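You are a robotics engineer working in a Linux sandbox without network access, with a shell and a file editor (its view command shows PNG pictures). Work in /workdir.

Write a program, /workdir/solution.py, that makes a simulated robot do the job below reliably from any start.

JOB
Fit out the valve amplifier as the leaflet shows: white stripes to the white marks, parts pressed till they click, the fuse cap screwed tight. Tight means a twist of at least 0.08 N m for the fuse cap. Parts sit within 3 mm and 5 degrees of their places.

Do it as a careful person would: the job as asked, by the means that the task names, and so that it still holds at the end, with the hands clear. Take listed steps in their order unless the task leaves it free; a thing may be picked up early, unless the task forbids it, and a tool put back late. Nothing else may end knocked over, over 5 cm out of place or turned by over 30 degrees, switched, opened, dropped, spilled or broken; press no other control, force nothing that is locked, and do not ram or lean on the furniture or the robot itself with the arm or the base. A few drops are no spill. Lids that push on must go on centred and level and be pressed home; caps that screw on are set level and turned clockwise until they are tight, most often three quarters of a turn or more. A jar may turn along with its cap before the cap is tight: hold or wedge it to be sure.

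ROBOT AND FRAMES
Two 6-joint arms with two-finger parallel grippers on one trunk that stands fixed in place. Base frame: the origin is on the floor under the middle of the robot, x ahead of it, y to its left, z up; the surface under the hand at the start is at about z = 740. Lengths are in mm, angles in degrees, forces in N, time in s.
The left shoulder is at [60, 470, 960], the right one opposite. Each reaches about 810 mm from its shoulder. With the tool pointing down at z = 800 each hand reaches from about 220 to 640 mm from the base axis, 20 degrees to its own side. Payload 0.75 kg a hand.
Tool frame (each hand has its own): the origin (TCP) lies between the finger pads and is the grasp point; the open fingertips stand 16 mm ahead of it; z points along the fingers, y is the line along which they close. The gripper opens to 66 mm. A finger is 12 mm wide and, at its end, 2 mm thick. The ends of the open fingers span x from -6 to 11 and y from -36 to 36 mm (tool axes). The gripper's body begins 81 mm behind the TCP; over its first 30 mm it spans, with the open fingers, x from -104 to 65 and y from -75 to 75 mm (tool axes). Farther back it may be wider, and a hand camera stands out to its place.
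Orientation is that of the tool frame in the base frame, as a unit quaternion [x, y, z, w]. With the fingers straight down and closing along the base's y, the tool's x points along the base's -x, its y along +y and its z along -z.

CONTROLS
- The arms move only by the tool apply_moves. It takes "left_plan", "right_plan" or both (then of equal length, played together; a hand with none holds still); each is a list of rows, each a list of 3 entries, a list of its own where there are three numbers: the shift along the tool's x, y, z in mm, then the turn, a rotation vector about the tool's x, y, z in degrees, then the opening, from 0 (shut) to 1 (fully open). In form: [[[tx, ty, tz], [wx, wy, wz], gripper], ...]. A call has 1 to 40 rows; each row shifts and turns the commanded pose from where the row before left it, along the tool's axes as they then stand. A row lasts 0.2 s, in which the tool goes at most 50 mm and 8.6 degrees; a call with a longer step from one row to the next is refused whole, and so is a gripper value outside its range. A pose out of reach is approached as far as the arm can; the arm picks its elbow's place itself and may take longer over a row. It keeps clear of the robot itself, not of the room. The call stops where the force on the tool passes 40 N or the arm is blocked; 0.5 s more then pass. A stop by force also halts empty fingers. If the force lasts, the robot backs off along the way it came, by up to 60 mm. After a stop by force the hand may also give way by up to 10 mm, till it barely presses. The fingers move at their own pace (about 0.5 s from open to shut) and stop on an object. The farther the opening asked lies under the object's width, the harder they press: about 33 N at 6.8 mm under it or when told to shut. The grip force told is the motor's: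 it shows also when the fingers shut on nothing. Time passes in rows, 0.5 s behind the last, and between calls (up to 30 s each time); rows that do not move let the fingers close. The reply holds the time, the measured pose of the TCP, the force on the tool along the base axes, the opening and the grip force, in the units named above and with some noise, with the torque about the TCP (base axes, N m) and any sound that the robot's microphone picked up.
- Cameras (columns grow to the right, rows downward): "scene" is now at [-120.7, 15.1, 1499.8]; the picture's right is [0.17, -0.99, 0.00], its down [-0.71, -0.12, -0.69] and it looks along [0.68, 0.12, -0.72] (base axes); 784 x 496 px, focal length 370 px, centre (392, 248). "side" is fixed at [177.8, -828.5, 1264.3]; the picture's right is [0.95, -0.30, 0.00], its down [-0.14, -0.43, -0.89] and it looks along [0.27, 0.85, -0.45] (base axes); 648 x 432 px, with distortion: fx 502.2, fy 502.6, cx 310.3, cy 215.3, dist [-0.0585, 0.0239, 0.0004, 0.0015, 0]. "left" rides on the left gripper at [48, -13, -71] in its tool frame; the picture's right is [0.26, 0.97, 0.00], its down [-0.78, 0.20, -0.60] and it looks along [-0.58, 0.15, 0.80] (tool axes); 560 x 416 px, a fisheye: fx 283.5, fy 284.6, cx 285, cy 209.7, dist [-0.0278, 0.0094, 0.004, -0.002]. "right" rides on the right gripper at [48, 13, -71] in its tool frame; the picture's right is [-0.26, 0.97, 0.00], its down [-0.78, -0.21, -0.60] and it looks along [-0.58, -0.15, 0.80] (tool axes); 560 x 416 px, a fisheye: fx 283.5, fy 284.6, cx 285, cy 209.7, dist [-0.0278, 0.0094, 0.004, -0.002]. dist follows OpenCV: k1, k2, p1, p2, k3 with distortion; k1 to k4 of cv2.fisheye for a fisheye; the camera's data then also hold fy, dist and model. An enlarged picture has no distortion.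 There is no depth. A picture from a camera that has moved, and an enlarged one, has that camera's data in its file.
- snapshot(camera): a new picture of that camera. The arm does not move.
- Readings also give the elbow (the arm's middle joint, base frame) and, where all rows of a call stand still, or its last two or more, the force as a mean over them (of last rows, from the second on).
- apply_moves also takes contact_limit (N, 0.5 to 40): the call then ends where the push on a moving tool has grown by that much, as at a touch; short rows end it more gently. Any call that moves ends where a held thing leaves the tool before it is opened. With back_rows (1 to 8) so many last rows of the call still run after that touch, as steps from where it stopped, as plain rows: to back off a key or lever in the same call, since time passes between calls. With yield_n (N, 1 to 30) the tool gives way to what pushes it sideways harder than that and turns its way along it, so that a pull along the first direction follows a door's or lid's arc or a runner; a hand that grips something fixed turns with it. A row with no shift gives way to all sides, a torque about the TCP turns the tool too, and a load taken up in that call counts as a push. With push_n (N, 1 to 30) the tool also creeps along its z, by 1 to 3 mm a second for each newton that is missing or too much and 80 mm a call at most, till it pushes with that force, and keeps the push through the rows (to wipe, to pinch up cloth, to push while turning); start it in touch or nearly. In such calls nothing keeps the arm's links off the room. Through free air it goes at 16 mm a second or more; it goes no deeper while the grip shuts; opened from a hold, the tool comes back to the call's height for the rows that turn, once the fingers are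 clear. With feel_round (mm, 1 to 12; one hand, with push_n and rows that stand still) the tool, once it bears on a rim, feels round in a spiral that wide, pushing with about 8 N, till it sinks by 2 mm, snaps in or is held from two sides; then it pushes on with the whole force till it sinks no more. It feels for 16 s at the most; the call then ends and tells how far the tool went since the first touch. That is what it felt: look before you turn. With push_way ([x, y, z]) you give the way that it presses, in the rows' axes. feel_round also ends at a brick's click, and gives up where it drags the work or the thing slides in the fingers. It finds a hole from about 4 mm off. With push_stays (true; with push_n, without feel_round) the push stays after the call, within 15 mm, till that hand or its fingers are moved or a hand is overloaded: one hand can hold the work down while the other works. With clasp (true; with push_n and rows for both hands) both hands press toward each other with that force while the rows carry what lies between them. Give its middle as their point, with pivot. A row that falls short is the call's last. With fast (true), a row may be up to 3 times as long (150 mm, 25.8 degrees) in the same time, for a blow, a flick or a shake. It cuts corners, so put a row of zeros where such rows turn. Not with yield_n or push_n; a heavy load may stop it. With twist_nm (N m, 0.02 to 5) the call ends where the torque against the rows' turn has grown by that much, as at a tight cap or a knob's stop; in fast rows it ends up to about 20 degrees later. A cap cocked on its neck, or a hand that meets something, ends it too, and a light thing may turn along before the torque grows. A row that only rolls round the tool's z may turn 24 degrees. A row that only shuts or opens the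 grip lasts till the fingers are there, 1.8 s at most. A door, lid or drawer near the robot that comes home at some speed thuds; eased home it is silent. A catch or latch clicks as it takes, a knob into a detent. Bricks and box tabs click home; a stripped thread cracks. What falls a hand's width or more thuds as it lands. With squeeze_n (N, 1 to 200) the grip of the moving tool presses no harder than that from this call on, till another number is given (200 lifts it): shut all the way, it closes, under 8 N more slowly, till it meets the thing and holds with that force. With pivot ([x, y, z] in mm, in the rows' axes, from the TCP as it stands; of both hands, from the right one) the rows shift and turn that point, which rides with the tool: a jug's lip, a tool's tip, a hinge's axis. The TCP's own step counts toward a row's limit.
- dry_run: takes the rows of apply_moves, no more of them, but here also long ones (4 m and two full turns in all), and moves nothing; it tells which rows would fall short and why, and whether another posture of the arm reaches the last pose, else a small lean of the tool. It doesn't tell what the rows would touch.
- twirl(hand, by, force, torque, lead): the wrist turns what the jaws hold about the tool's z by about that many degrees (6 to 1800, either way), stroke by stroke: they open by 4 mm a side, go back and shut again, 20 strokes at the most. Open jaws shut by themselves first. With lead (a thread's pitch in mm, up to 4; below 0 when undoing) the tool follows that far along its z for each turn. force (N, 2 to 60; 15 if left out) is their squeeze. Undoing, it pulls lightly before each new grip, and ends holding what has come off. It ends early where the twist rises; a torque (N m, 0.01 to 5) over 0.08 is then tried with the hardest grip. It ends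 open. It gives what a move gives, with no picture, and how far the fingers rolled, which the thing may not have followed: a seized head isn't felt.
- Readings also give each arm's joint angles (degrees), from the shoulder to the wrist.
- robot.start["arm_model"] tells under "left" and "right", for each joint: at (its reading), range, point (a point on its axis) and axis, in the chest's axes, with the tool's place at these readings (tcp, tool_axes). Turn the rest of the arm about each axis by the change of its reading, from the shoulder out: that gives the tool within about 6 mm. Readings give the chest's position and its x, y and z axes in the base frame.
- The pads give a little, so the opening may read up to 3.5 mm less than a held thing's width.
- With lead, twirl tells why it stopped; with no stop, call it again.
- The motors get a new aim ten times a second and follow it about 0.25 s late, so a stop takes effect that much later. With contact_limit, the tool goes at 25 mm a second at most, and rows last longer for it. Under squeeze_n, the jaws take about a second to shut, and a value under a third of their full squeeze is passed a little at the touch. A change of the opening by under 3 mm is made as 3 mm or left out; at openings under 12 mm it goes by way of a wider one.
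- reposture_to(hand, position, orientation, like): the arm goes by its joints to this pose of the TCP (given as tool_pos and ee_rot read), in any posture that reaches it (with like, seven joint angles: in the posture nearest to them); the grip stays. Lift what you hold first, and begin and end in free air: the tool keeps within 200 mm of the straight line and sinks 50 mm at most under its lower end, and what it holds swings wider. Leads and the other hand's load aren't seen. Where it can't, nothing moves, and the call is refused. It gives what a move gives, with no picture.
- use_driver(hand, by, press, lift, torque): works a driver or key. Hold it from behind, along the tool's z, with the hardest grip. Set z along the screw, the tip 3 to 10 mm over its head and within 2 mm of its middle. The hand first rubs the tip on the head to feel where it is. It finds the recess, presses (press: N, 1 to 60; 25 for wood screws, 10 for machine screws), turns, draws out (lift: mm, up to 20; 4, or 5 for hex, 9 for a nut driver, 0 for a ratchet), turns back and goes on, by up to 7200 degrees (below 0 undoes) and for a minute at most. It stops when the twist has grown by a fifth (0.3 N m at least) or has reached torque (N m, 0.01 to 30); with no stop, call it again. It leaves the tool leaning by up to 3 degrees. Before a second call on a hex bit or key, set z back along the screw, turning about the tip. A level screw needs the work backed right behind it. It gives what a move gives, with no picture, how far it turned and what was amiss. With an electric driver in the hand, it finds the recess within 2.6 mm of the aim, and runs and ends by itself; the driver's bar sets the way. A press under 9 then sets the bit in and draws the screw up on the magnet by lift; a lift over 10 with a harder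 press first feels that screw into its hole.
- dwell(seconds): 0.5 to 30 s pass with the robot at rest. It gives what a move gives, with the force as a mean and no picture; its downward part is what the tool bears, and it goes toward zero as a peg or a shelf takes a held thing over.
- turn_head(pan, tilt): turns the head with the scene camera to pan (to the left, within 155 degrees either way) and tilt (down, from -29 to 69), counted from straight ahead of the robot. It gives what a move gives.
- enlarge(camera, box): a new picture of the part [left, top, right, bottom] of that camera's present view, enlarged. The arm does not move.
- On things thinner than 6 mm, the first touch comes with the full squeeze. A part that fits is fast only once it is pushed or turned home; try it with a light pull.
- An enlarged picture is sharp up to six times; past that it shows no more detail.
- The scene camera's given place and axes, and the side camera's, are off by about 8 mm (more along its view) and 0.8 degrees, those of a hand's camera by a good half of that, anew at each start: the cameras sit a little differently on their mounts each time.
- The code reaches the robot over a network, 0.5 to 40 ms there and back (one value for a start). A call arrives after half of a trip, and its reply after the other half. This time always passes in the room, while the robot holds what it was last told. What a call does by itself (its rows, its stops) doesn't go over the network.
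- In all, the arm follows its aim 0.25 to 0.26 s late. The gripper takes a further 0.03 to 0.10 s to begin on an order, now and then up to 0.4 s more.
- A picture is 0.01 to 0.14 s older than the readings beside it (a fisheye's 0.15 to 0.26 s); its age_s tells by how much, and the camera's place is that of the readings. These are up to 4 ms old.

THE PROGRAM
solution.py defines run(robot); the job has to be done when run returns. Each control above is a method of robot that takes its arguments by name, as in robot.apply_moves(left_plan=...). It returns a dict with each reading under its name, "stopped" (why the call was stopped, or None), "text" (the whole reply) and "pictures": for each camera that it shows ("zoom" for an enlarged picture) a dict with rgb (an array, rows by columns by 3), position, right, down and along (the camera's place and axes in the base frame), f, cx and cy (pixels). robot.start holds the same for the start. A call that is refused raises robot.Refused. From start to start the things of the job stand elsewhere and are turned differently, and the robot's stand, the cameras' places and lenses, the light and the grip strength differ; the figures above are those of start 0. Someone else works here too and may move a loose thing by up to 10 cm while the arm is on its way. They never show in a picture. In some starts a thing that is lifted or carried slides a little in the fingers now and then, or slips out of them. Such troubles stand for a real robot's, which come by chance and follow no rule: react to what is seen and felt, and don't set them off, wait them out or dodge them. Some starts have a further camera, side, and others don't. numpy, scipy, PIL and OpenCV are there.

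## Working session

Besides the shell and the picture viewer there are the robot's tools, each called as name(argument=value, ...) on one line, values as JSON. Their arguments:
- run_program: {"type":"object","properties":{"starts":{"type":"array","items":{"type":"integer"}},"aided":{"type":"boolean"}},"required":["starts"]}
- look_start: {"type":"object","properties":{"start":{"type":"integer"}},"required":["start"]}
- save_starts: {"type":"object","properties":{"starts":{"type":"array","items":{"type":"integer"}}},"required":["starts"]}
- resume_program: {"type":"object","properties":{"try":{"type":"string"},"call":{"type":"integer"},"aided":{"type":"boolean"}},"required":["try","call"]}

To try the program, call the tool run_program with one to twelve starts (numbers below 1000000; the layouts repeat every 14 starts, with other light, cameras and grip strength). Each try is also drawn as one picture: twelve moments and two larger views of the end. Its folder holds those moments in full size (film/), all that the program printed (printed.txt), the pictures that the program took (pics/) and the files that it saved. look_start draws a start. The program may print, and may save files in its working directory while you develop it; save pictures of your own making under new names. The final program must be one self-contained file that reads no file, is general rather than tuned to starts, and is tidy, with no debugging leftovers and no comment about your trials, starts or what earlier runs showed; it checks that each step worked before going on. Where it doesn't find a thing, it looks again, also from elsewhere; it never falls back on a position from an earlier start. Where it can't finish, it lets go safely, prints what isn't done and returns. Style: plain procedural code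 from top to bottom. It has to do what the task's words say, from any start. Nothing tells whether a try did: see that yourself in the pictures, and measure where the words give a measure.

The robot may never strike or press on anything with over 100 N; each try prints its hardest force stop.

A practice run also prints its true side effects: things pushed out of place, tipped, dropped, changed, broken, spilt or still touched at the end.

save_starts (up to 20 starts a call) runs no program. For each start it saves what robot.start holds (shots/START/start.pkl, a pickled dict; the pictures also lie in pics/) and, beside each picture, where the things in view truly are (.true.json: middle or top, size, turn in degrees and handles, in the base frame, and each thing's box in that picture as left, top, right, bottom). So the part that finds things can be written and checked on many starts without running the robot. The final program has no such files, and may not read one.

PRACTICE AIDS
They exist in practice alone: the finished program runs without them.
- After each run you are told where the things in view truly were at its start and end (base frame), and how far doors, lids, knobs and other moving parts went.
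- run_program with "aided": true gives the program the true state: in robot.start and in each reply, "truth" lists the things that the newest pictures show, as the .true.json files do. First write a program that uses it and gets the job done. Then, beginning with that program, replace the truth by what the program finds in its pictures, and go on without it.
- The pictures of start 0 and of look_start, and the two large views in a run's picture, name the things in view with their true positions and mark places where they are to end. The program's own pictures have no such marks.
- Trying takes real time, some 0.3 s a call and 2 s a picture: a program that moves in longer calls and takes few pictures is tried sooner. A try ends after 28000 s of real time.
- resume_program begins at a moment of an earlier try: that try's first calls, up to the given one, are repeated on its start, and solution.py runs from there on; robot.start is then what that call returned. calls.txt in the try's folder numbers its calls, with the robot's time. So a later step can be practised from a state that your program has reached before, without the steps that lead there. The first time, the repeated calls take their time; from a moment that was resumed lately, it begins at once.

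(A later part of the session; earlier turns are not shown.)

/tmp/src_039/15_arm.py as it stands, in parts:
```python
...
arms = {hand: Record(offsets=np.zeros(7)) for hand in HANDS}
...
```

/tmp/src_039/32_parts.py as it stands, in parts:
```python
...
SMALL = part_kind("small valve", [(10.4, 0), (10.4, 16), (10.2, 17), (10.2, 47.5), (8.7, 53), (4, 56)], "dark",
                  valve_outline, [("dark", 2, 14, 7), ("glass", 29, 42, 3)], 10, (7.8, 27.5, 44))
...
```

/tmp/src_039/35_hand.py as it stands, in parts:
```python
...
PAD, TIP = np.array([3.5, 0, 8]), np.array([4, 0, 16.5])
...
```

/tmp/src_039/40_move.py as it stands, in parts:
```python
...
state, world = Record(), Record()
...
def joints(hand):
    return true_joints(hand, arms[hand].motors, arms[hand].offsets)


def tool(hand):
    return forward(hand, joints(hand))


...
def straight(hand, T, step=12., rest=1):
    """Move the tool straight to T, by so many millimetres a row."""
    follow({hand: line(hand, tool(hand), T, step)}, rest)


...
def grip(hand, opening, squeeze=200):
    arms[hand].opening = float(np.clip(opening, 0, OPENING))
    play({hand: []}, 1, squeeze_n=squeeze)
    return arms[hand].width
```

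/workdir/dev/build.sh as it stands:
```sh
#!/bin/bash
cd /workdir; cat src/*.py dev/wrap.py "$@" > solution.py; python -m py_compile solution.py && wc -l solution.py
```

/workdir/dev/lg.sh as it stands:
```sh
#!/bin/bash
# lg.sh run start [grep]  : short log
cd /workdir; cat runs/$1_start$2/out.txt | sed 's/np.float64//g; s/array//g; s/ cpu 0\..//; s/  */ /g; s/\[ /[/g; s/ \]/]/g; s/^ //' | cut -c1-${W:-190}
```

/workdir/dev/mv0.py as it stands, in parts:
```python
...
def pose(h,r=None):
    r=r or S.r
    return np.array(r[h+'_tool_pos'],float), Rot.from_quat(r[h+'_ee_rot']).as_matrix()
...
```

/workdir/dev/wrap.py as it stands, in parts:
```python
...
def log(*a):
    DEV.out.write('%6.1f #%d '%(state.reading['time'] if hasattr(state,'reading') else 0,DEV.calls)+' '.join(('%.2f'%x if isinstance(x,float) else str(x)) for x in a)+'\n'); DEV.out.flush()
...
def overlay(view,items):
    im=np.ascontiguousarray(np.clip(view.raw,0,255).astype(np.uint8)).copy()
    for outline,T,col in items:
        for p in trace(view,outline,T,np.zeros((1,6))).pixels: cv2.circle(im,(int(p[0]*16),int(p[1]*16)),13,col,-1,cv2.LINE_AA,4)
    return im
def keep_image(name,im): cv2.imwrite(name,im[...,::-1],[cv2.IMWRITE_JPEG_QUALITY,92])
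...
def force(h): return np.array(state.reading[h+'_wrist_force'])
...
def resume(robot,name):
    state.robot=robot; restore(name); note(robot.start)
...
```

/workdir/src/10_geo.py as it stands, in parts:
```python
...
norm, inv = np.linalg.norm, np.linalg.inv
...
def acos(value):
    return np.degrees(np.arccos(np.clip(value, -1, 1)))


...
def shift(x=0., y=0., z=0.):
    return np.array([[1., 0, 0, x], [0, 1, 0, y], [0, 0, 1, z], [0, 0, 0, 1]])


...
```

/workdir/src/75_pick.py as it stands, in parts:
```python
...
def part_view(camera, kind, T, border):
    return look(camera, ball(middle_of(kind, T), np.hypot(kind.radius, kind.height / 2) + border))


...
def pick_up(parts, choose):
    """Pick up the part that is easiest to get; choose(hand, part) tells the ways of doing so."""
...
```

```bash
cd /workdir; for s in 211 215; do echo == $s; W=230 sh dev/lg.sh 041 $s | sed -n '/JOB 0/,$p' | grep "FAR\|SLOPE\|close_on\|TROUBLE\|pick_up \|roll_aside\|look_closely\|FAILED"; done
```

```text
== 211
194.8 #99 look_closely v32 transformer cover standing 96/96s moved [-2. 1. 1.] 0
204.5 #106 close_on ['right', (58.0)] (True, 57.3)
206.2 #107 pick_up [] ('transformer cover', 'right', 'z40 t-18 turn-0', 'cost 12.2', False, ([549. , -363.3, 746.7]), 'q', ([14.2, 29.4, 96.7, -6.9, 36.9, 21.2]))
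224.9 #115 look_closely v33 transformer cover standing 98/95s moved [2. -1. -2.] 0
233.8 #122 close_on ['left', (58.0)] (True, 57.3)
235.7 #123 pick_up [] ('transformer cover', 'left', 'z40 t-36 turn180', 'cost 4.9', True, ([292.5, -189.8, 738.3]), 'q', ([67.2, 63.4, 39.4, 17.5, 44.6, -30.4]))
264.4 #154 FAR small valve [755.7 402.6 749.3] [([759.0, 403.0, 750.0], -116, 91), ([557.0, 374.0, 758.0], -11, 91)]
272.3 #156 look_closely v47 small valve lying 75/72l 51/21l moved [-1. -1. -2.] 3
281.5 #163 close_on ['left', (20.4)] (True, 18.8)
283.2 #164 pick_up [] ('small valve', 'left', 'z45 t-60 turn96', 'cost 22.0', False, ([780.1, 388.9, 748.3]), 'q', ([0.2, 64.2, 41.7, 24.6, 49.5, 142.8])) cpu 1.5
283.2 #164 SLOPE 6.00 cost 21.96
292.7 #171 FAR brown-based valve [789.4 446.2 753.] [([787.0, 455.0, 755.0], 177, 91)]
297.9 #173 look_closely v49 brown-based valve lying 62/61l 39/6l moved [-2. 0. -0.] 3
308.6 #181 close_on ['left', (30.0)] (True, 28.4)
310.4 #182 pick_up [] ('brown-based valve', 'left', 'z11 t90 turn-48', 'cost 20.4', False, ([787.7, 486.3, 754.6]), 'q', ([-0.2, 65. , 43.7, -3.5, 29.6, 91.1])) cpu 1.0
310.4 #182 SLOPE 41.95 cost 20.36
== 215
161.8 #77 look_closely v31 transformer cover standing 97/97s moved [0. 0. -0.] 0
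169.5 #82 close_on ['right', (58.0)] (True, 57.4)
171.4 #83 pick_up [] ('transformer cover', 'right', 'z40 t-18 turn-0', 'cost 12.2', False, ([553.8, -334.3, 746.4]), 'q', ([17.6, 31.6, 93.5, -8.4, 38.4, 23.1]))
191.4 #91 look_closely v32 transformer cover standing 98/98s moved [1. 1. 0.] 0
197.6 #95 close_on ['left', (58.0)] (True, 57.4)
199.5 #96 pick_up [] ('transformer cover', 'left', 'z40 t-36 turn180', 'cost 4.7', True, ([290.7, -177.8, 740.3]), 'q', ([72.4, 58. , 49.8, -11.1, 38. , 18.5]))
256.6 #151 look_closely v52 small valve lying 66/64l 43/32l moved [-1. -1. -0.] 2
277.7 #166 roll_aside [] [-19. 14.7 -0.] cpu 19.1
277.7 #167 FAR small valve [763.4 436. 749.3] [([543.0, 295.0, 758.0], -110, 90), ([767.0, 438.0, 750.0], 142, 91)]
300.5 #169 look_closely v59 small valve lying 73/65l 46/30l moved [1. -1. -3.] 1
310.9 #177 TROUBLE a move was stopped (stopped in row 1 (left hand): the force on the tool passed its limit at 40 N (the readings are from after the stop); the commanded pose is now the measured one) in ['close_on', 'grip', 'play'
318.0 #189 FAR small valve [768.2 433.1 749.1] [([543.0, 295.0, 758.0], -110, 90), ([772.0, 435.0, 750.0], 142, 91)]
341.9 #191 look_closely v67 small valve lying 62/56l 44/22l moved [-2. -1. 1.] 2
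352.2 #199 TROUBLE a move was stopped (stopped in row 1 (left hand): the force on the tool passed its limit at 40 N (the readings are from after the stop); the commanded pose is now the measured one) in ['close_on', 'grip', 'play'
381.3 #212 look_closely v75 brown-based valve lying 76/68l 51/10l moved [-0. -1. -2.] 1
388.7 #216 close_on ['left', (28.8)] (True, 26.0)
392.1 #218 TROUBLE a move was stopped (stopped in row 7 (left hand): the held thing left the tool; the commanded pose is now the measured one) in ['pick_up', 'straight', 'follow', 'play', 'play', 'play']
419.2 #230 look_closely v83 brown-based valve lying 72/68l 46/7l moved [0. -1. -2.] 0
427.8 #236 close_on ['left', (28.8)] (True, 25.8)
429.7 #237 pick_up [] ('brown-based valve', 'left', 'z60 t-100 turn87', 'cost 4.4', False, ([614.5, 436.5, 761.4]), 'q', ([2.8, 63.9, 34.2, 4.5, 74.9, -10.2])) cpu 2.3
440.4 #243 FAR small valve [785.5 418.7 748.7] [([543.0, 295.0, 758.0], -110, 90), ([788.0, 420.0, 750.0], -61, 91)]
444.1 #245 look_closely v84 small valve lying 80/71l 58/23l moved [1. -2. -1.] 1
454.1 #253 TROUBLE a move was stopped (stopped in row 1 (left hand): the force on the tool passed its limit at 40 N (the readings are from after the stop); the commanded pose is now the measured one) in ['close_on', 'grip', 'play'
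454.1 #253 FAILED
454.1 #254 FAR large valve [696.3 313.6 768.2] [([589.0, 402.0, 767.0], 37, 85), ([700.0, 305.0, 767.0], -163, 84)]
457.4 #256 look_closely v85 large valve lying 62/61l 34/23l moved [2. -1. -3.] 4
466.4 #262 close_on ['left', (29.5)] (True, 28.9)
468.4 #263 pick_up [] ('large valve', 'left', 'z30 t80 turn-110', 'cost 3.4', False, ([703. , 262.5, 761.6]), 'q', ([16.7, 63.3, 37. , -2.7, 58.3, -69.])) cpu 1.2
468.4 #263 SLOPE 20.93 cost 3.37
```

```bash
cd /workdir; for s in 237 209 223 217; do echo == $s; W=230 sh dev/lg.sh 041 $s | sed -n '/JOB 0/,$p' | grep "FAR\|SLOPE\|close_on\|TROUBLE\|pick_up \|roll_aside\|look_closely\|FAILED"; done
```

```text
== 237
166.2 #81 look_closely v31 transformer cover standing 95/95s moved [-1. 0. -0.] 0
175.8 #88 close_on ['right', (58.0)] (True, 57.3)
177.8 #89 pick_up [] ('transformer cover', 'right', 'z40 t-24 turn-0', 'cost 3.5', True, ([557.9, -380.5, 746.6]), 'q', ([11.7, 28.5, 101.5, -7.5, 27.1, 14.3]))
207.8 #122 FAR small valve [746. 313. 748.3] [([686.0, 171.0, 750.0], -89, 91), ([731.0, 294.0, 750.0], -178, 91)]
217.1 #126 look_closely v46 small valve lying 22/17l 25/4l moved [-8. -23. -0.] 103
226.7 #128 look_closely v47 small valve lying 68/66l 56/25l moved [-6. 1. -2.] 1
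226.7 #128 TROUBLE there is no grasp on the small valve in ['run', 'run', 'limited', 'fetch', 'pick_up']
232.9 #139 FAR small valve [746. 312.9 748.2] [([686.0, 171.0, 750.0], -89, 91), ([731.0, 294.0, 750.0], -178, 91)]
266.4 #144 look_closely v57 small valve lying 24/21l 24/4l moved [-15. -25. 1.] 103
266.4 #144 TROUBLE there is no grasp on the small valve in ['run', 'run', 'limited', 'fetch', 'pick_up']
277.0 #155 FAR small valve [747.9 313.4 748.9] [([686.0, 171.0, 750.0], -89, 91), ([731.0, 294.0, 750.0], -178, 91)]
299.3 #158 look_closely v66 small valve lying 28/21l 12/4l moved [-17. -24. -0.] 101
299.3 #158 TROUBLE there is no grasp on the small valve in ['run', 'run', 'limited', 'fetch', 'pick_up']
310.6 #169 FAR small valve [746. 313. 748.3] [([686.0, 171.0, 750.0], -89, 91), ([731.0, 294.0, 750.0], -178, 91)]
332.1 #172 look_closely v75 small valve lying 22/18l 26/5l moved [-8. -23. -0.] 102
340.2 #174 look_closely v76 small valve lying 68/66l 55/24l moved [-6. 0. -1.] 1
340.2 #174 TROUBLE there is no grasp on the small valve in ['run', 'run', 'limited', 'fetch', 'pick_up']
340.2 #174 FAILED
345.0 #176 look_closely v77 small valve lying 50/41l 38/14l moved [-1. 0. 1.] 3
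368.4 #190 roll_aside [] [12. -0.1 0.] cpu 16.9
368.4 #191 FAR small valve [755.6 286.8 748.7] [([686.0, 171.0, 750.0], -89, 91), ([756.0, 291.0, 750.0], -9, 91)]
388.7 #193 look_closely v84 small valve lying 57/55l 41/24l moved [2. -4. -1.] 2
395.5 #195 look_closely v85 small valve lying 61/61l 45/16l moved [1. 4. -2.] 0
395.5 #195 TROUBLE there is no grasp on the small valve in ['run', 'run', 'limited', 'fetch', 'pick_up']
401.6 #206 FAR small valve [755.6 286.8 748.7] [([686.0, 171.0, 750.0], -89, 91), ([756.0, 291.0, 750.0], -9, 91)]
423.6 #208 look_closely v93 small valve lying 57/55l 41/24l moved [2. -4. -1.] 2
430.4 #210 look_closely v94 small valve lying 63/62l 41/21l moved [1. 4. -1.] 0
441.3 #218 TROUBLE a move was stopped (stopped in row 1 (left hand): the force on the tool passed its limit at 40 N (the readings are from after the stop); the commanded pose is now the measured one) in ['close_on', 'grip', 'play'
448.3 #230 FAR small valve [754.1 286.2 749.4] [([686.0, 171.0, 750.0], -89, 91), ([756.0, 291.0, 750.0], -10, 90)]
470.1 #232 look_closely v102 small valve lying 68/68l 45/22l moved [4. 1. -3.] 3
481.6 #240 close_on ['left', (20.8)] (True, 19.3)
483.3 #241 pick_up [] ('small valve', 'left', 'z8 t90 turn-51', 'cost 36.9', False, ([762.3, 314.8, 746.3]), 'q', ([13.6, 64.7, 43.9, -4.3, 32.9, 97.3]))
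483.3 #241 SLOPE 39.00 cost 36.92
== 209
162.4 #78 look_closely v31 transformer cover standing 96/96s moved [-1. 0. -0.] 0
168.5 #82 close_on ['right', (58.0)] (True, 57.3)
170.2 #83 pick_up [] ('transformer cover', 'right', 'z40 t-24 turn-0', 'cost 3.5', True, ([558.4, -380.6, 746.6]), 'q', ([11.4, 28.3, 101.6, -7.5, 26.9, 14.8]))
205.1 #113 look_closely v45 small valve lying 57/41l 39/10l moved [4. 1. -1.] 2
227.4 #127 roll_aside [] [12. -0.2 0.] cpu 19.5
227.4 #128 FAR small valve [748.2 289.7 749.4] [([686.0, 171.0, 750.0], -89, 91), ([747.0, 294.0, 750.0], 1, 90)]
250.2 #130 look_closely v52 small valve lying 54/52l 48/26l moved [-1. -0. 1.] 1
260.8 #138 close_on ['left', (20.8)] (True, 19.7)
262.7 #139 pick_up [] ('small valve', 'left', 'z7 t100 turn-57', 'cost 13.2', False, ([745.3, 317.3, 751.4]), 'q', ([13. , 64.5, 41.2, -0.3, 40.6, 102.5])) cpu 1.2
262.7 #139 SLOPE 32.98 cost 13.24
274.1 #146 FAR small valve [682. 171. 749.6] [([686.0, 171.0, 750.0], -89, 91), ([491.0, 315.0, 758.0], -150, 91)]
279.4 #148 look_closely v54 small valve lying 70/65l 46/18l moved [-0. 0. -2.] 2
286.0 #152 close_on ['left', (20.4)] (True, 19.5)
287.9 #153 pick_up [] ('small valve', 'left', 'z21 t-50 turn90', 'cost 11.5', False, ([709.5, 172.1, 748.7]), 'q', ([31.9, 63.3, 48.2, -37.3, 38.3, -122.1])) cpu 1.1
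287.9 #153 SLOPE 0.00 cost 11.47
== 223
169.8 #78 look_closely v31 transformer cover standing 96/96s moved [-2. 0. 0.] 0
176.7 #82 close_on ['right', (58.0)] (True, 57.6)
178.4 #83 pick_up [] ('transformer cover', 'right', 'z40 t-30 turn-0', 'cost 5.2', True, ([558.3, -380.1, 746.7]), 'q', ([12. , 26.6, 106.7, -15.2, 17.7, 22.5]))
217.4 #117 look_closely v45 small valve lying 58/43l 44/12l moved [3. -0. -0.] 3
240.6 #132 roll_aside [] [12. -0.1 0.] cpu 22.3
240.6 #133 FAR small valve [740.9 289.4 749.] [([686.0, 171.0, 750.0], -89, 91), ([740.0, 293.0, 750.0], -2, 91)]
266.1 #135 look_closely v52 small valve lying 67/67l 52/27l moved [-0. -0. -0.] 0
277.4 #143 close_on ['left', (20.8)] (True, 19.6)
279.1 #144 pick_up [] ('small valve', 'left', 'z8 t90 turn-57', 'cost 17.6', False, ([741. , 317. , 749.7]), 'q', ([15.9, 65.2, 40.4, -13.9, 44.8, 111.5])) cpu 1.1
279.1 #144 SLOPE 32.98 cost 17.59
289.8 #151 FAR small valve [681.7 171.3 749.6] [([686.0, 171.0, 750.0], -89, 91), ([493.0, 317.0, 758.0], -151, 91)]
295.0 #153 look_closely v54 small valve lying 74/74l 50/26l moved [-0. -0. -1.] 2
301.9 #157 close_on ['left', (20.4)] (True, 19.6)
303.6 #158 pick_up [] ('small valve', 'left', 'z19 t-50 turn90', 'cost 10.7', False, ([709.5, 171.9, 749.6]), 'q', ([31.7, 63.7, 47.3, -36.1, 38.7, -123.9])) cpu 1.0
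303.6 #158 SLOPE 0.00 cost 10.71
== 217
187.8 #90 look_closely v32 transformer cover standing 96/96s moved [-2. -0. -2.] 0
201.6 #97 close_on ['right', (58.0)] (False, 24.2)
205.5 #100 TROUBLE the grasp on the transformer cover missed in ['limited', 'fit_part', 'fit_part', 'take', 'pick_up']
234.7 #112 look_closely v40 transformer cover standing 94/92s moved [-3. 1. -2.] 1
240.4 #116 close_on ['right', (58.0)] (True, 62.8)
242.1 #117 pick_up [] ('transformer cover', 'right', 'z46 t-31 turn171', 'cost 17.4', False, ([667.1, -200.7, 743.8]), 'q', ([16. , 61.8, 39.9, 31. , 60.3, -90.4]))
252.4 #124 look_closely v41 transformer cover standing 97/63s moved [2. 3. -4.] 0
261.9 #131 close_on ['right', (58.0)] (True, 57.2)
263.6 #132 pick_up [] ('transformer cover', 'right', 'z40 t-24 turn180', 'cost 3.4', True, ([592.1, -264.3, 744.1]), 'q', ([13.2, 60.2, 40. , 22.9, 86.2, -106.6]))
310.0 #185 FAR brown-based valve [715.6 431.9 760.6] [([713.0, 437.0, 766.0], -84, 96)]
319.4 #188 look_closely v61 brown-based valve lying 71/66l 45/7l moved [-3. -5. 0.] 4
326.1 #192 close_on ['left', (28.8)] (True, 28.2)
328.0 #193 pick_up [] ('brown-based valve', 'left', 'z27 t-80 turn102', 'cost 2.6', False, ([732.2, 461.1, 765.7]), 'q', ([6.2, 65.1, 33.7, -11.4, 63.9, -110.6])) cpu 1.2
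328.0 #193 SLOPE 11.91 cost 2.56
```

```bash
cd /workdir; for s in 214 205; do echo == $s; W=200 sh dev/lg.sh 041 $s | sed -n '1,/JOB 0/p' | grep -v "fit v\|survey" | head -60; done
```

```text
== 214
99.5 #46 choose_handles [] [('left', ([105., -18., 12.]), 7, 0.6), ('right', ([-30., 60., 12.]), 40, 1.6)]
114.3 #53 drag pulls [-4. 0.] [0. 0.] F [-8. 8. 5.1] [15.8 8.2 0.] [28.0, 31.2] [567.4 25.8 174.9]
115.5 #54 drag pulls [-4.6 0.1] [-0.6 -0.8] F [20.1 -8.2 -2.5] [21.2 8.5 0.4] [28.1, 30.1] [552.8 23.4 173.2]
116.8 #55 drag pulls [-5.1 0.2] [-1. -1.4] F [23.9 -8.3 -0.2] [20.4 4.7 0.] [28.4, 30.0] [537.6 21. 172.1]
118.0 #56 drag pulls [-5.6 0.2] [-1.5 -1.9] F [21.9 -5. -0.2] [19.5 3.7 -0.3] [28.4, 30.0] [522.4 20.5 171.4]
119.1 #57 drag pulls [-6. 0.3] [-1.8 -2.3] F [21. -2.5 0.1] [18.1 1.6 -1.] [28.6, 30.0] [507.2 19.4 171.4]
120.3 #58 drag pulls [-6.4 0.4] [-2.1 -2.5] F [23.2 -0.7 0.1] [14.6 -0.6 -0.3] [28.4, 30.0] [492.2 19.1 172.1]
120.3 #59 TEXT apply_moves stopped in row 3 (left hand): the arm was blocked; the commanded pose is now the measured one stopped in row 3 (left hand): the arm was blocked; the commanded pose is now th
123.1 #61 TROUBLE a move was stopped (stopped in row 3 (left hand): the arm was blocked; the commanded pose is now the measured one) in ['slide_chassis', 'drag', 'play', 'play', 'play']
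135.9 #68 check_chassis [] ((14.9), ([480.2, 18.7, 788. , 0. , 0. , 170.8]))
158.1 #76 choose_handles [] [('left', ([105., -18., 12.]), 0, 0.3), ('right', ([-105., 52., 26.]), 31, 1.0)]
172.8 #82 drag pulls [-4. 0.3] [0. 0.] F [-3.9 6. 3.1] [-0.2 -0.8 4.3] [28.8, 49.8] [480.2 18.7 170.8]
174.0 #83 drag pulls [-4.8 0.6] [-0.6 -1.] F [16.2 -8.2 -2.7] [22.8 8.7 -3.9] [28.8, 50.0] [470. 17.6 170.7]
175.1 #84 drag pulls [-5.5 0.8] [-1. -1.9] F [21.7 -8.3 0.3] [18.1 2.1 -2.5] [28.8, 50.1] [459.5 17.6 171.2]
176.3 #85 drag pulls [-6. 0.9] [-1.4 -2.5] F [20.6 -5.8 -3.1] [15.6 0.1 -3.9] [28.8, 50.1] [447.6 18.5 172.1]
177.4 #86 drag pulls [-6.4 1.1] [-1.7 -3.] F [21. -3.8 -1.4] [17.9 0.7 -5.3] [29.0, 50.1] [434.9 19.6 173.6]
177.4 #87 TEXT apply_moves stopped in row 3 (left hand): the arm was blocked; the commanded pose is now the measured one stopped in row 3 (left hand): the arm was blocked; the commanded pose is now th
180.3 #89 TROUBLE a move was stopped (stopped in row 3 (left hand): the arm was blocked; the commanded pose is now the measured one) in ['slide_chassis', 'drag', 'play', 'play', 'play']
193.3 #96 check_chassis [] ((13.8), ([423.7, 20.8, 788. , 0. , 0. , 174.8]))
193.3 #102 ======== JOB 0 transformer cover
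== 205
101.5 #46 choose_handles [] [('left', ([-40., -12., 12.]), 31, 1.6), ('right', ([118., 62., 14.]), 7, 0.5)]
116.0 #52 drag pulls [-4. -0.5] [0. 0.] F [-14.4 7.9 1.] [-14.4 -17.3 3.2] [36.5, 17.8] [553.5 47.7 170.6]
117.2 #53 drag pulls [-4.4 -0.6] [0.1 -0.5] F [24.5 -9. -5.3] [20.6 14.3 -0.6] [36.5, 18.1] [538.3 46.7 172.9]
118.3 #54 drag pulls [-4.8 -0.7] [0.3 -0.8] F [23.9 -6.6 -7.8] [18.4 10. 0.3] [36.5, 18.3] [522.2 45.5 174.5]
119.5 #55 drag pulls [-5.2 -0.8] [0.3 -0.9] F [17. -3.2 -2.2] [20.5 14.4 -7.5] [36.8, 18.3] [505.6 43.5 175.7]
120.6 #56 drag pulls [-5.5 -0.9] [0.4 -1.] F [20.5 -4.5 -6.8] [18.5 10.8 -5.2] [36.8, 18.3] [488.2 41.7 176.7]
121.7 #57 drag pulls [-5.8 -1.1] [0.3 -1.1] F [18.2 -4.6 -3.2] [19.6 10.2 -7.5] [36.8, 18.3] [471. 39.9 177.5]
122.9 #58 drag pulls [-6.1 -1.2] [0.3 -1.] F [20.6 -5.8 -5.3] [17.8 6.6 -1.6] [36.8, 18.3] [453.3 37. 178.]
124.0 #59 drag pulls [-6.4 -1.3] [0.3 -0.9] F [17.9 -1.4 -2.8] [19.1 8.9 0.2] [36.8, 18.3] [435.8 34.5 178.5]
125.4 #60 drag pulls [-6.4 -1.4] [0.2 -0.8] F [16.4 0.6 -1.4] [19.1 9.1 -2.3] [37.0, 18.3] [416.2 30.9 178.8]
126.5 #61 drag pulls [-6.3 -1.4] [0.1 -0.6] F [15. 1.3 1.1] [16.9 5.9 -2.4] [37.0, 18.3] [399.3 27.7 179.5]
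127.8 #62 drag [] (([399.3, 27.7, 788. , 0. , 0. , 179.5]), [36.8, 17.8])
142.1 #69 check_chassis [] ((5.5), ([399. , 26.9, 788. , 0. , 0. , 178.]))
142.1 #75 ======== JOB 0 transformer cover
```

```bash
cd /workdir; W=420 sh dev/lg.sh 041 215 | sed -n '/roll_aside/,/FAILED/p' | grep -v "fit v\|survey" | head -24; sed -n '168,180p' runs/041_start215/calls.txt | cut -c1-200; ls runs/041_start215/pics | sed -n '1,400p' | tail -5
```

```text
277.7 #166 roll_aside [] [-19. 14.7 -0.] cpu 19.1
277.7 #166 make_room [] cpu 22.6
277.7 #166 CHECKPOINT far
277.7 #167 FAR small valve [763.4 436. 749.3] [([543.0, 295.0, 758.0], -110, 90), ([767.0, 438.0, 750.0], 142, 91)]
300.5 #169 look_closely v59 small valve lying 73/65l 46/30l moved [1. -1. -3.] 1
309.0 #176 TEXT apply_moves stopped in row 1 (left hand): the force on the tool passed its limit at 40 N (the readings are from after the stop); the commanded pose is now the measured one stopped in row 1 (left hand): the force on the tool passed its limit at 40 N (the readings are from after the stop); the commanded pose is now the measured one
310.9 #177 TROUBLE a move was stopped (stopped in row 1 (left hand): the force on the tool passed its limit at 40 N (the readings are from after the stop); the commanded pose is now the measured one) in ['close_on', 'grip', 'play', 'play', 'play']
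310.9 #177 PRINT Trouble: a move was stopped (stopped in row 1 (left hand): the force on the tool passed its limit at 40 N (the readings are from after the stop); the commanded pose is now the measured one).
318.0 #182 check_chassis [] ((0.1), ([411. , 25.9, 788. , -0. , -0. , -168.7]))
318.0 #188 make_room [] cpu 2.8
318.0 #188 CHECKPOINT far
318.0 #189 FAR small valve [768.2 433.1 749.1] [([543.0, 295.0, 758.0], -110, 90), ([772.0, 435.0, 750.0], 142, 91)]
341.9 #191 look_closely v67 small valve lying 62/56l 44/22l moved [-2. -1. 1.] 2
350.7 #198 TEXT apply_moves stopped in row 1 (left hand): the force on the tool passed its limit at 40 N (the readings are from after the stop); the commanded pose is now the measured one stopped in row 1 (left hand): the force on the tool passed its limit at 40 N (the readings are from after the stop); the commanded pose is now the measured one
352.2 #199 TROUBLE a move was stopped (stopped in row 1 (left hand): the force on the tool passed its limit at 40 N (the readings are from after the stop); the commanded pose is now the measured one) in ['close_on', 'grip', 'play', 'play', 'play']
352.2 #199 PRINT Trouble: a move was stopped (stopped in row 1 (left hand): the force on the tool passed its limit at 40 N (the readings are from after the stop); the commanded pose is now the measured one).
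359.2 #204 check_chassis [] ((0.0), ([411. , 25.9, 788. , -0. , -0. , -168.7]))
381.3 #212 look_closely v75 brown-based valve lying 76/68l 51/10l moved [-0. -1. -2.] 1
388.7 #216 close_on ['left', (28.8)] (True, 26.0)
388.7 #217 TEXT apply_moves stopped in row 7 (left hand): the held thing left the tool; the commanded pose is now the measured one stopped in row 7 (left hand): the held thing left the tool; the commanded pose is now the measured one
392.1 #218 TROUBLE a move was stopped (stopped in row 7 (left hand): the held thing left the tool; the commanded pose is now the measured one) in ['pick_up', 'straight', 'follow', 'play', 'play', 'play']
392.1 #218 PRINT Trouble: a move was stopped (stopped in row 7 (left hand): the held thing left the tool; the commanded pose is now the measured one).
397.4 #222 check_chassis [] ((0.0), ([411. , 25.9, 788. , -0. , -0. , -168.7]))
419.2 #230 look_closely v83 brown-based valve lying 72/68l 46/7l moved [0. -1. -2.] 0
168 300.5 s apply_moves
169 300.5 s enlarge
170 302.7 s apply_moves
171 304.5 s apply_moves
172 305.4 s apply_moves
173 306.3 s apply_moves
174 307.2 s apply_moves
175 309.0 s apply_moves
176 310.1 s apply_moves
177 310.9 s reposture_to
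178 311.8 s apply_moves
179 312.5 s apply_moves
180 313.8 s apply_moves
287_scene.png
289_zoom.json
289_zoom.png
297_zoom.json
297_zoom.png
```

```bash
cd /workdir; cat > dev/x2.py <<'E'
def truths(name):
    tr=state.robot.snapshot(camera='scene').get('truth'); tr=tr if isinstance(tr,list) else tr['things']
    return [(np.round(t['centre'],1).tolist(),round(t['yaw']),round(t['tilt'])) for t in tr if t['name'].endswith(name) and t['centre'][0]>660]
def close_on(hand,kind,T,width):
    def rep(tag):
        v=part_view(hand,kind,T,10); keep_image('v/%03d.jpg'%v.id,overlay(v,[(kind.outline,T,(255,255,0))]))
        P=inv(tool(hand))@T; mid=P[:3,3]+P[:3,2]*((PAD-P[:3,3])@P[:3,2])
        log(tag,'v',v.id,'w',arms[hand].width,'F',force(hand),truths(kind.name),'tcp',tool(hand)[:3,3],'axis in tool',mid,'slope',90-acos(abs(tool(hand)[2,1])),'q',joints(hand))
    rep('before'); grip(hand,0,6); rep('gentle'); G=tool(hand)
    straight(hand,shift(z=10)@G,3); rep('lifted'); grip(hand,0); rep('full'); straight(hand,shift(z=40)@G,6); rep('up')
    raise SystemError
@session
def run(robot):
    resume(robot,'/workdir/runs/041_start215/ck0166.pkl')
    far=[p for p in world.loose if p.kind is SMALL and p.pose[0,3]>660]
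    pick_up(far,picks_across)
E
sh dev/build.sh dev/tr.py dev/x2.py
```

```text
2878 solution.py
```

resume_program(try="041_start215", call=166, aided=true)

```text
start 215: the program ran to its end; ended at 299 s after 22 calls; force stops 0; side effects: amp input is still touched; picture: runs/042_start215/film.png
truly, at the start (base frame, mm): amplifier chassis middle [535.0, 50.0, 789.0], turned -153.0 degrees; fuse middle [555.0, -180.0, 764.0], turned -90.0 degrees; transformer cover middle [555.0, -335.0, 776.0], turned -90.0 degrees; large valve middle [589.0, 402.0, 767.0], turned 37.0 degrees; large valve middle [700.0, 305.0, 767.0], turned -163.0 degrees; brown-based valve middle [646.0, 433.0, 762.0], turned -98.0 degrees; small valve middle [543.0, 295.0, 758.0], turned -110.0 degrees; small valve middle [770.0, 436.0, 750.0], turned 142.0 degrees; valve screen middle [336.0, 280.0, 758.0], turned 42.0 degrees; valve screen middle [454.0, 387.0, 766.0], turned -65.0 degrees; capacitor middle [605.0, -231.0, 763.0], turned -144.0 degrees; capacitor middle [665.0, -381.0, 763.0], turned 155.0 degrees; grey knob middle [377.0, -173.0, 749.0], turned 120.0 degrees; black knob middle [480.0, -291.0, 757.0], turned -37.0 degrees; grey knob middle [483.0, -358.0, 757.0], turned -125.0 degrees; fuse cap middle [612.0, -166.0, 760.0], turned -44.0 degrees
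truly, at the end (base frame, mm): amplifier chassis middle [414.0, 24.0, 789.0], turned -169.0 degrees; fuse middle [555.0, -180.0, 764.0], turned -90.0 degrees; transformer cover middle [527.0, -6.0, 816.0], turned 12.0 degrees; large valve middle [589.0, 402.0, 767.0], turned 37.0 degrees; large valve middle [700.0, 305.0, 767.0], turned -163.0 degrees; brown-based valve middle [646.0, 433.0, 762.0], turned -98.0 degrees; small valve middle [543.0, 295.0, 758.0], turned -110.0 degrees; small valve middle [776.0, 434.0, 784.0], turned 147.0 degrees; valve screen middle [336.0, 280.0, 758.0], turned 42.0 degrees; valve screen middle [454.0, 387.0, 766.0], turned -65.0 degrees; capacitor middle [602.0, -231.0, 763.0], turned 170.0 degrees; capacitor middle [665.0, -384.0, 763.0], turned -87.0 degrees; grey knob middle [377.0, -173.0, 749.0], turned 120.0 degrees; black knob middle [480.0, -291.0, 757.0], turned -37.0 degrees; grey knob middle [483.0, -358.0, 757.0], turned -125.0 degrees; fuse cap middle [612.0, -166.0, 760.0], turned -44.0 degrees
CRASH r,int,float))],show(r,*a,**k),'cpu %.1f'%(time.process_time()-t)); return r
                             ~^^^^^^^^
  File "solution.py", line 2130, in pick_up
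    held = close_on(hand, part.kind, part.pose, option.width)
  File "solution.py", line 2873, in close_on
    raise SystemError
SystemError
```

```bash
cd /workdir; W=330 sh dev/lg.sh 042 215 | grep -v "fit v" | head -12; cat dev/sv.py
```

```text
283.5 #168 look_closely v59 small valve lying 73/72l 43/37l moved [0. -1. -2.] 1
292.4 #176 before v 60 w 27.70 F [-5.5 -0.8 21.1] [([768.0, 437.0, 750.0], 142, 91)] tcp [748.4 417.8 760.6] axis in tool [1.1 -4.2 14.5] slope 24.44 q [5.6 67.9 39. -6.4 42.3 -115.4]
294.1 #179 gentle v 61 w 19.40 F [-17.1 0.4 16.7] [([771.0, 436.0, 750.0], 142, 91)] tcp [749. 419.2 759.1] axis in tool [1.5 -3.2 13.4] slope 24.64 q [5.5 68. 39. -6.6 41.9 -115.]
295.7 #182 lifted v 62 w 19.40 F [22. -2. -7.1] [([771.0, 441.0, 756.0], 143, 91)] tcp [748.8 423.5 766.] axis in tool [-1.1 -3.4 20.4] slope 24.38 q [5.1 67.3 39. -6.4 42.9 -115.3]
296.5 #185 full v 63 w 18.60 F [23.4 -2. -6.5] [([770.0, 440.0, 756.0], 143, 90)] tcp [748.3 423. 765.7] axis in tool [-0.9 -3.2 20.2] slope 24.40 q [5.1 67.2 39.1 -6.2 42.9 -115.4]
299.1 #188 up v 64 w 18.60 F [17.4 -1.8 -5.6] [([776.0, 434.0, 784.0], 147, 73)] tcp [750.5 419.9 801.4] axis in tool [-11.8 -21.9 49.] slope 25.02 q [5.4 63.8 39.4 -6. 45.3 -115.8]
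299.1 #188 CRASH Traceback (most recent call last):
File "solution.py", line 2781, in run
try: body(Proxy(robot))
~~~~^^^^^^^^^^^^^^
File "solution.py", line 2878, in run
pick_up(far,picks_across)
# usage: sv.py run:start:ids ... [w=400] [c=4] [raw]
import sys,glob,pickle,numpy as np,cv2,os
w,c,raw,ims=400,4,False,[]
class U(pickle.Unpickler):
    def persistent_load(s,n): return n
for a in sys.argv[1:]:
    if a.startswith('w='): w=int(a[2:])
    elif a.startswith('c='): c=int(a[2:])
    elif a=='raw': raw=not raw
    else:
        r,s,ids=a.split(':'); d=glob.glob('/workdir/runs/%s_start%s'%(r,s))[0]
        for part in ids.split(','):
            lo,*hi=map(int,part.split('-'))
            for i in range(lo,(hi or [lo])[0]+1):
                p='%s/v/%03d'%(d,i)
                if not os.path.exists(p+'.pkl'): continue
                if os.path.exists(p+'.jpg') and not raw: im=cv2.imread(p+'.jpg')
                else: im=cv2.imdecode(U(open(p+'.pkl','rb')).load()['png'],1)[...,::-1].copy(); cv2.putText(im,str(i),(4,16),0,.55,(0,255,255),1)
                h,ww=im.shape[:2]
                if ww>h: im=im[:,(ww-h)//2:(ww+h)//2] if 'wide' not in os.environ else im
                ims.append(im)
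ims=[cv2.resize(i,(w,int(i.shape[0]*w/i.shape[1])),interpolation=cv2.INTER_AREA) for i in ims]
H=max(i.shape[0] for i in ims); c=min(c,len(ims)); M=np.zeros((H*((len(ims)+c-1)//c),w*c,3),np.uint8)
for k,i in enumerate(ims): M[k//c*H:k//c*H+i.shape[0],k%c*w:k%c*w+w]=i
cv2.imwrite('/workdir/view/a.png',M)
```

```bash
cd /workdir; python dev/sv.py 042:215:59-64 w=420 c=3
```

```text
(no output)
```

View /workdir/view/a.png

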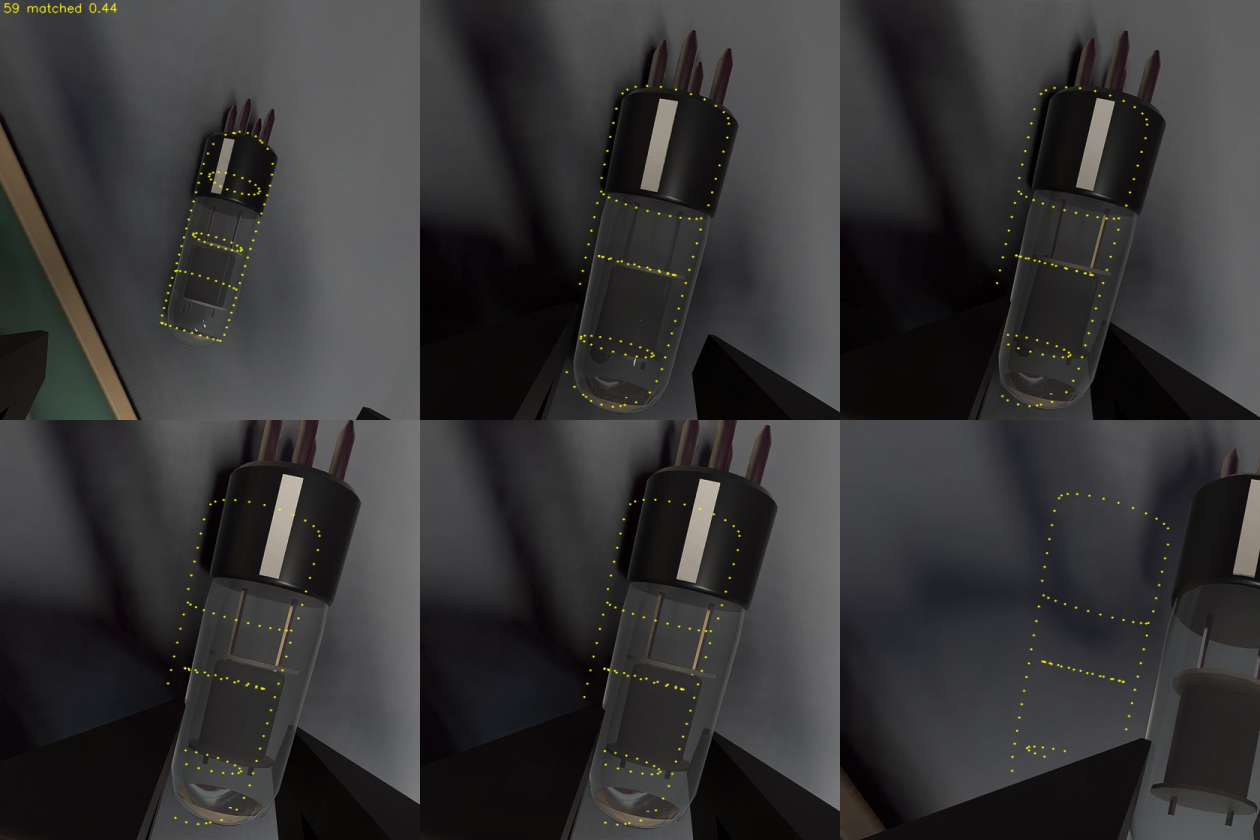

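```bash
cd /workdir; W=300 sh dev/lg.sh 041 237 | grep "survey" | cut -c1-330 | head -4; for s in 217 203 231; do echo == $s; W=260 sh dev/lg.sh 041 $s | sed -n '/JOB 0/,/taken/p' | grep -v "fit v\|survey"; done; sed -n '88,101p' runs/041_start217/calls.txt | tr '\n' ';'
```

```text
77.2 #44 survey 19s 15 of 15 transfo/s82(559,-380) capacit/l86(613,-224) capacit/l78(584,-186) fuse ca/s87(542,-266) black k/s82(457,-328) brown-b/l46(570,419) large v/l64(539,530) large v/l54(544,343) screen/l81(436,379) screen/l76(372,394) small v/l66(709,171) small v/l44(718,306) grey kn/s79(346,
144.0 #79 survey 16s 15 of 15 transfo/s80(559,-380) capacit/l85(613,-224) capacit/l79(584,-186) fuse ca/s87(542,-266) black k/s82(457,-328) brown-b/l47(570,419) large v/l64(539,530) large v/l55(544,343) screen/l81(436,379) screen/l76(372,394) small v/l68(709,172) small v/l44(719,306) grey kn/s79(365
232.9 #138 survey 14s 14 of 14 capacit/l88(614,-225) capacit/l79(584,-189) fuse ca/s88(544,-266) black k/s81(457,-328) brown-b/l46(570,419) large v/l65(539,530) large v/l54(544,343) screen/l80(436,379) screen/l77(372,394) small v/l69(709,172) small v/l44(719,306) grey kn/s80(365,-223) grey kn/s79(34
277.0 #154 survey 13s 14 of 14 capacit/l88(614,-225) capacit/l77(584,-189) fuse ca/s87(542,-266) black k/s82(457,-328) brown-b/l46(571,420) large v/l65(539,530) large v/l54(544,343) screen/l81(436,379) screen/l77(372,394) small v/l68(709,172) small v/l43(720,307) grey kn/s79(365,-223) grey kn/s79(34
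== 217
164.2 #88 ======== JOB 0 transformer cover
164.2 #88 CHECKPOINT job 0
164.2 #88 make_room [] 
187.8 #90 look_closely v32 transformer cover standing 96/96s moved [-2. -0. -2.] 0
201.6 #97 close_on ['right', (58.0)] (False, 24.2)
201.6 #98 TEXT apply_moves None right hand out of reach, approached as far as the arm can: row 1 (row 1: the arm is stretched; short by 0.0 mm and 6.0 degrees)
205.5 #100 TROUBLE the grasp on the transformer cover missed in ['limited', 'fit_part', 'fit_part', 'take', 'pick_up']
205.5 #100 PRINT Trouble: the grasp on the transformer cover missed.
211.1 #104 check_chassis [] ((0.1), ([398.1, 27.8, 788. , 0. , 0. , 179.3]))
211.1 #110 ======== JOB 0 transformer cover
211.1 #110 CHECKPOINT job 0
211.1 #110 make_room [] 
234.7 #112 look_closely v40 transformer cover standing 94/92s moved [-3. 1. -2.] 1
240.4 #116 close_on ['right', (58.0)] (True, 62.8)
242.1 #117 pick_up [] ('transformer cover', 'right', 'z46 t-31 turn171', 'cost 17.4', False, ([667.1, -200.7, 743.8]), 'q', ([16. , 61.8, 39.9, 31. , 60.3, -90.4]))
250.4 #122 set_down ['right'] [590. -267.1 748.]
250.4 #122 make_room [] 
252.4 #124 look_closely v41 transformer cover standing 97/63s moved [2. 3. -4.] 0
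261.9 #131 close_on ['right', (58.0)] (True, 57.2)
263.6 #132 pick_up [] ('transformer cover', 'right', 'z40 t-24 turn180', 'cost 3.4', True, ([592.1, -264.3, 744.1]), 'q', ([13.2, 60.2, 40. , 22.9, 86.2, -106.6]))
263.6 #132 CHECKPOINT taken
== 203
166.2 #91 ======== JOB 0 transformer cover
166.2 #91 CHECKPOINT job 0
166.2 #91 make_room [] 
189.7 #93 look_closely v32 transformer cover standing 96/96s moved [-2. -1. -2.] 0
198.2 #99 close_on ['right', (58.0)] (True, 60.7)
199.9 #100 pick_up [] ('transformer cover', 'right', 'z44 t-24 turn5', 'cost 15.2', False, ([636.9, -216.3, 744.1]), 'q', ([30.9, 60.1, 40.8, -24.8, 69.2, 95.4]))
207.8 #105 set_down ['right'] [615. -219. 748.]
207.8 #105 make_room [] 
209.4 #107 look_closely v33 transformer cover standing 92/92s moved [-0. -2. -3.] 0
218.4 #114 close_on ['right', (58.0)] (True, 57.5)
220.2 #115 pick_up [] ('transformer cover', 'right', 'z40 t-30 turn-0', 'cost 3.3', True, ([614.8, -220.9, 744.8]), 'q', ([32.6, 53.1, 56.1, -30.5, 61.3, 76.4]))
220.2 #115 CHECKPOINT taken
== 231
161.9 #89 ======== JOB 0 transformer cover
161.9 #89 CHECKPOINT job 0
161.9 #89 make_room [] 
186.7 #91 look_closely v32 transformer cover standing 94/94s moved [-1. -1. -2.] 0
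195.0 #97 close_on ['right', (58.0)] (True, 60.8)
196.7 #98 pick_up [] ('transformer cover', 'right', 'z44 t-24 turn5', 'cost 15.1', False, ([637.8, -216.4, 744.4]), 'q', ([31.3, 60.2, 40.2, -25. , 69.6, 95.4]))
206.9 #103 set_down ['right'] [615. -219.1 748.]
206.9 #103 make_room [] 
208.6 #105 look_closely v33 transformer cover standing 96/96s moved [-1. 3. -4.] 0
215.5 #109 close_on ['right', (58.0)] (True, 57.4)
217.2 #110 pick_up [] ('transformer cover', 'right', 'z40 t-30 turn-0', 'cost 3.2', True, ([614.2, -215.5, 744.4]), 'q', ([18.3, 46.7, 68.3, 28.6, 45.6, -59.5]))
217.2 #110 CHECKPOINT taken
88 165.7 s enlarge;89 187.8 s apply_moves;90 187.8 s enlarge;91 189.7 s apply_moves;92 191.4 s apply_moves;93 192.6 s apply_moves;94 193.7 s apply_moves;95 194.8 s apply_moves;96 200.3 s apply_moves;97 201.6 s apply_moves;98 203.6 s apply_moves;99 204.3 s reposture_to;100 205.5 s apply_moves;101 206.4 s apply_moves;
```

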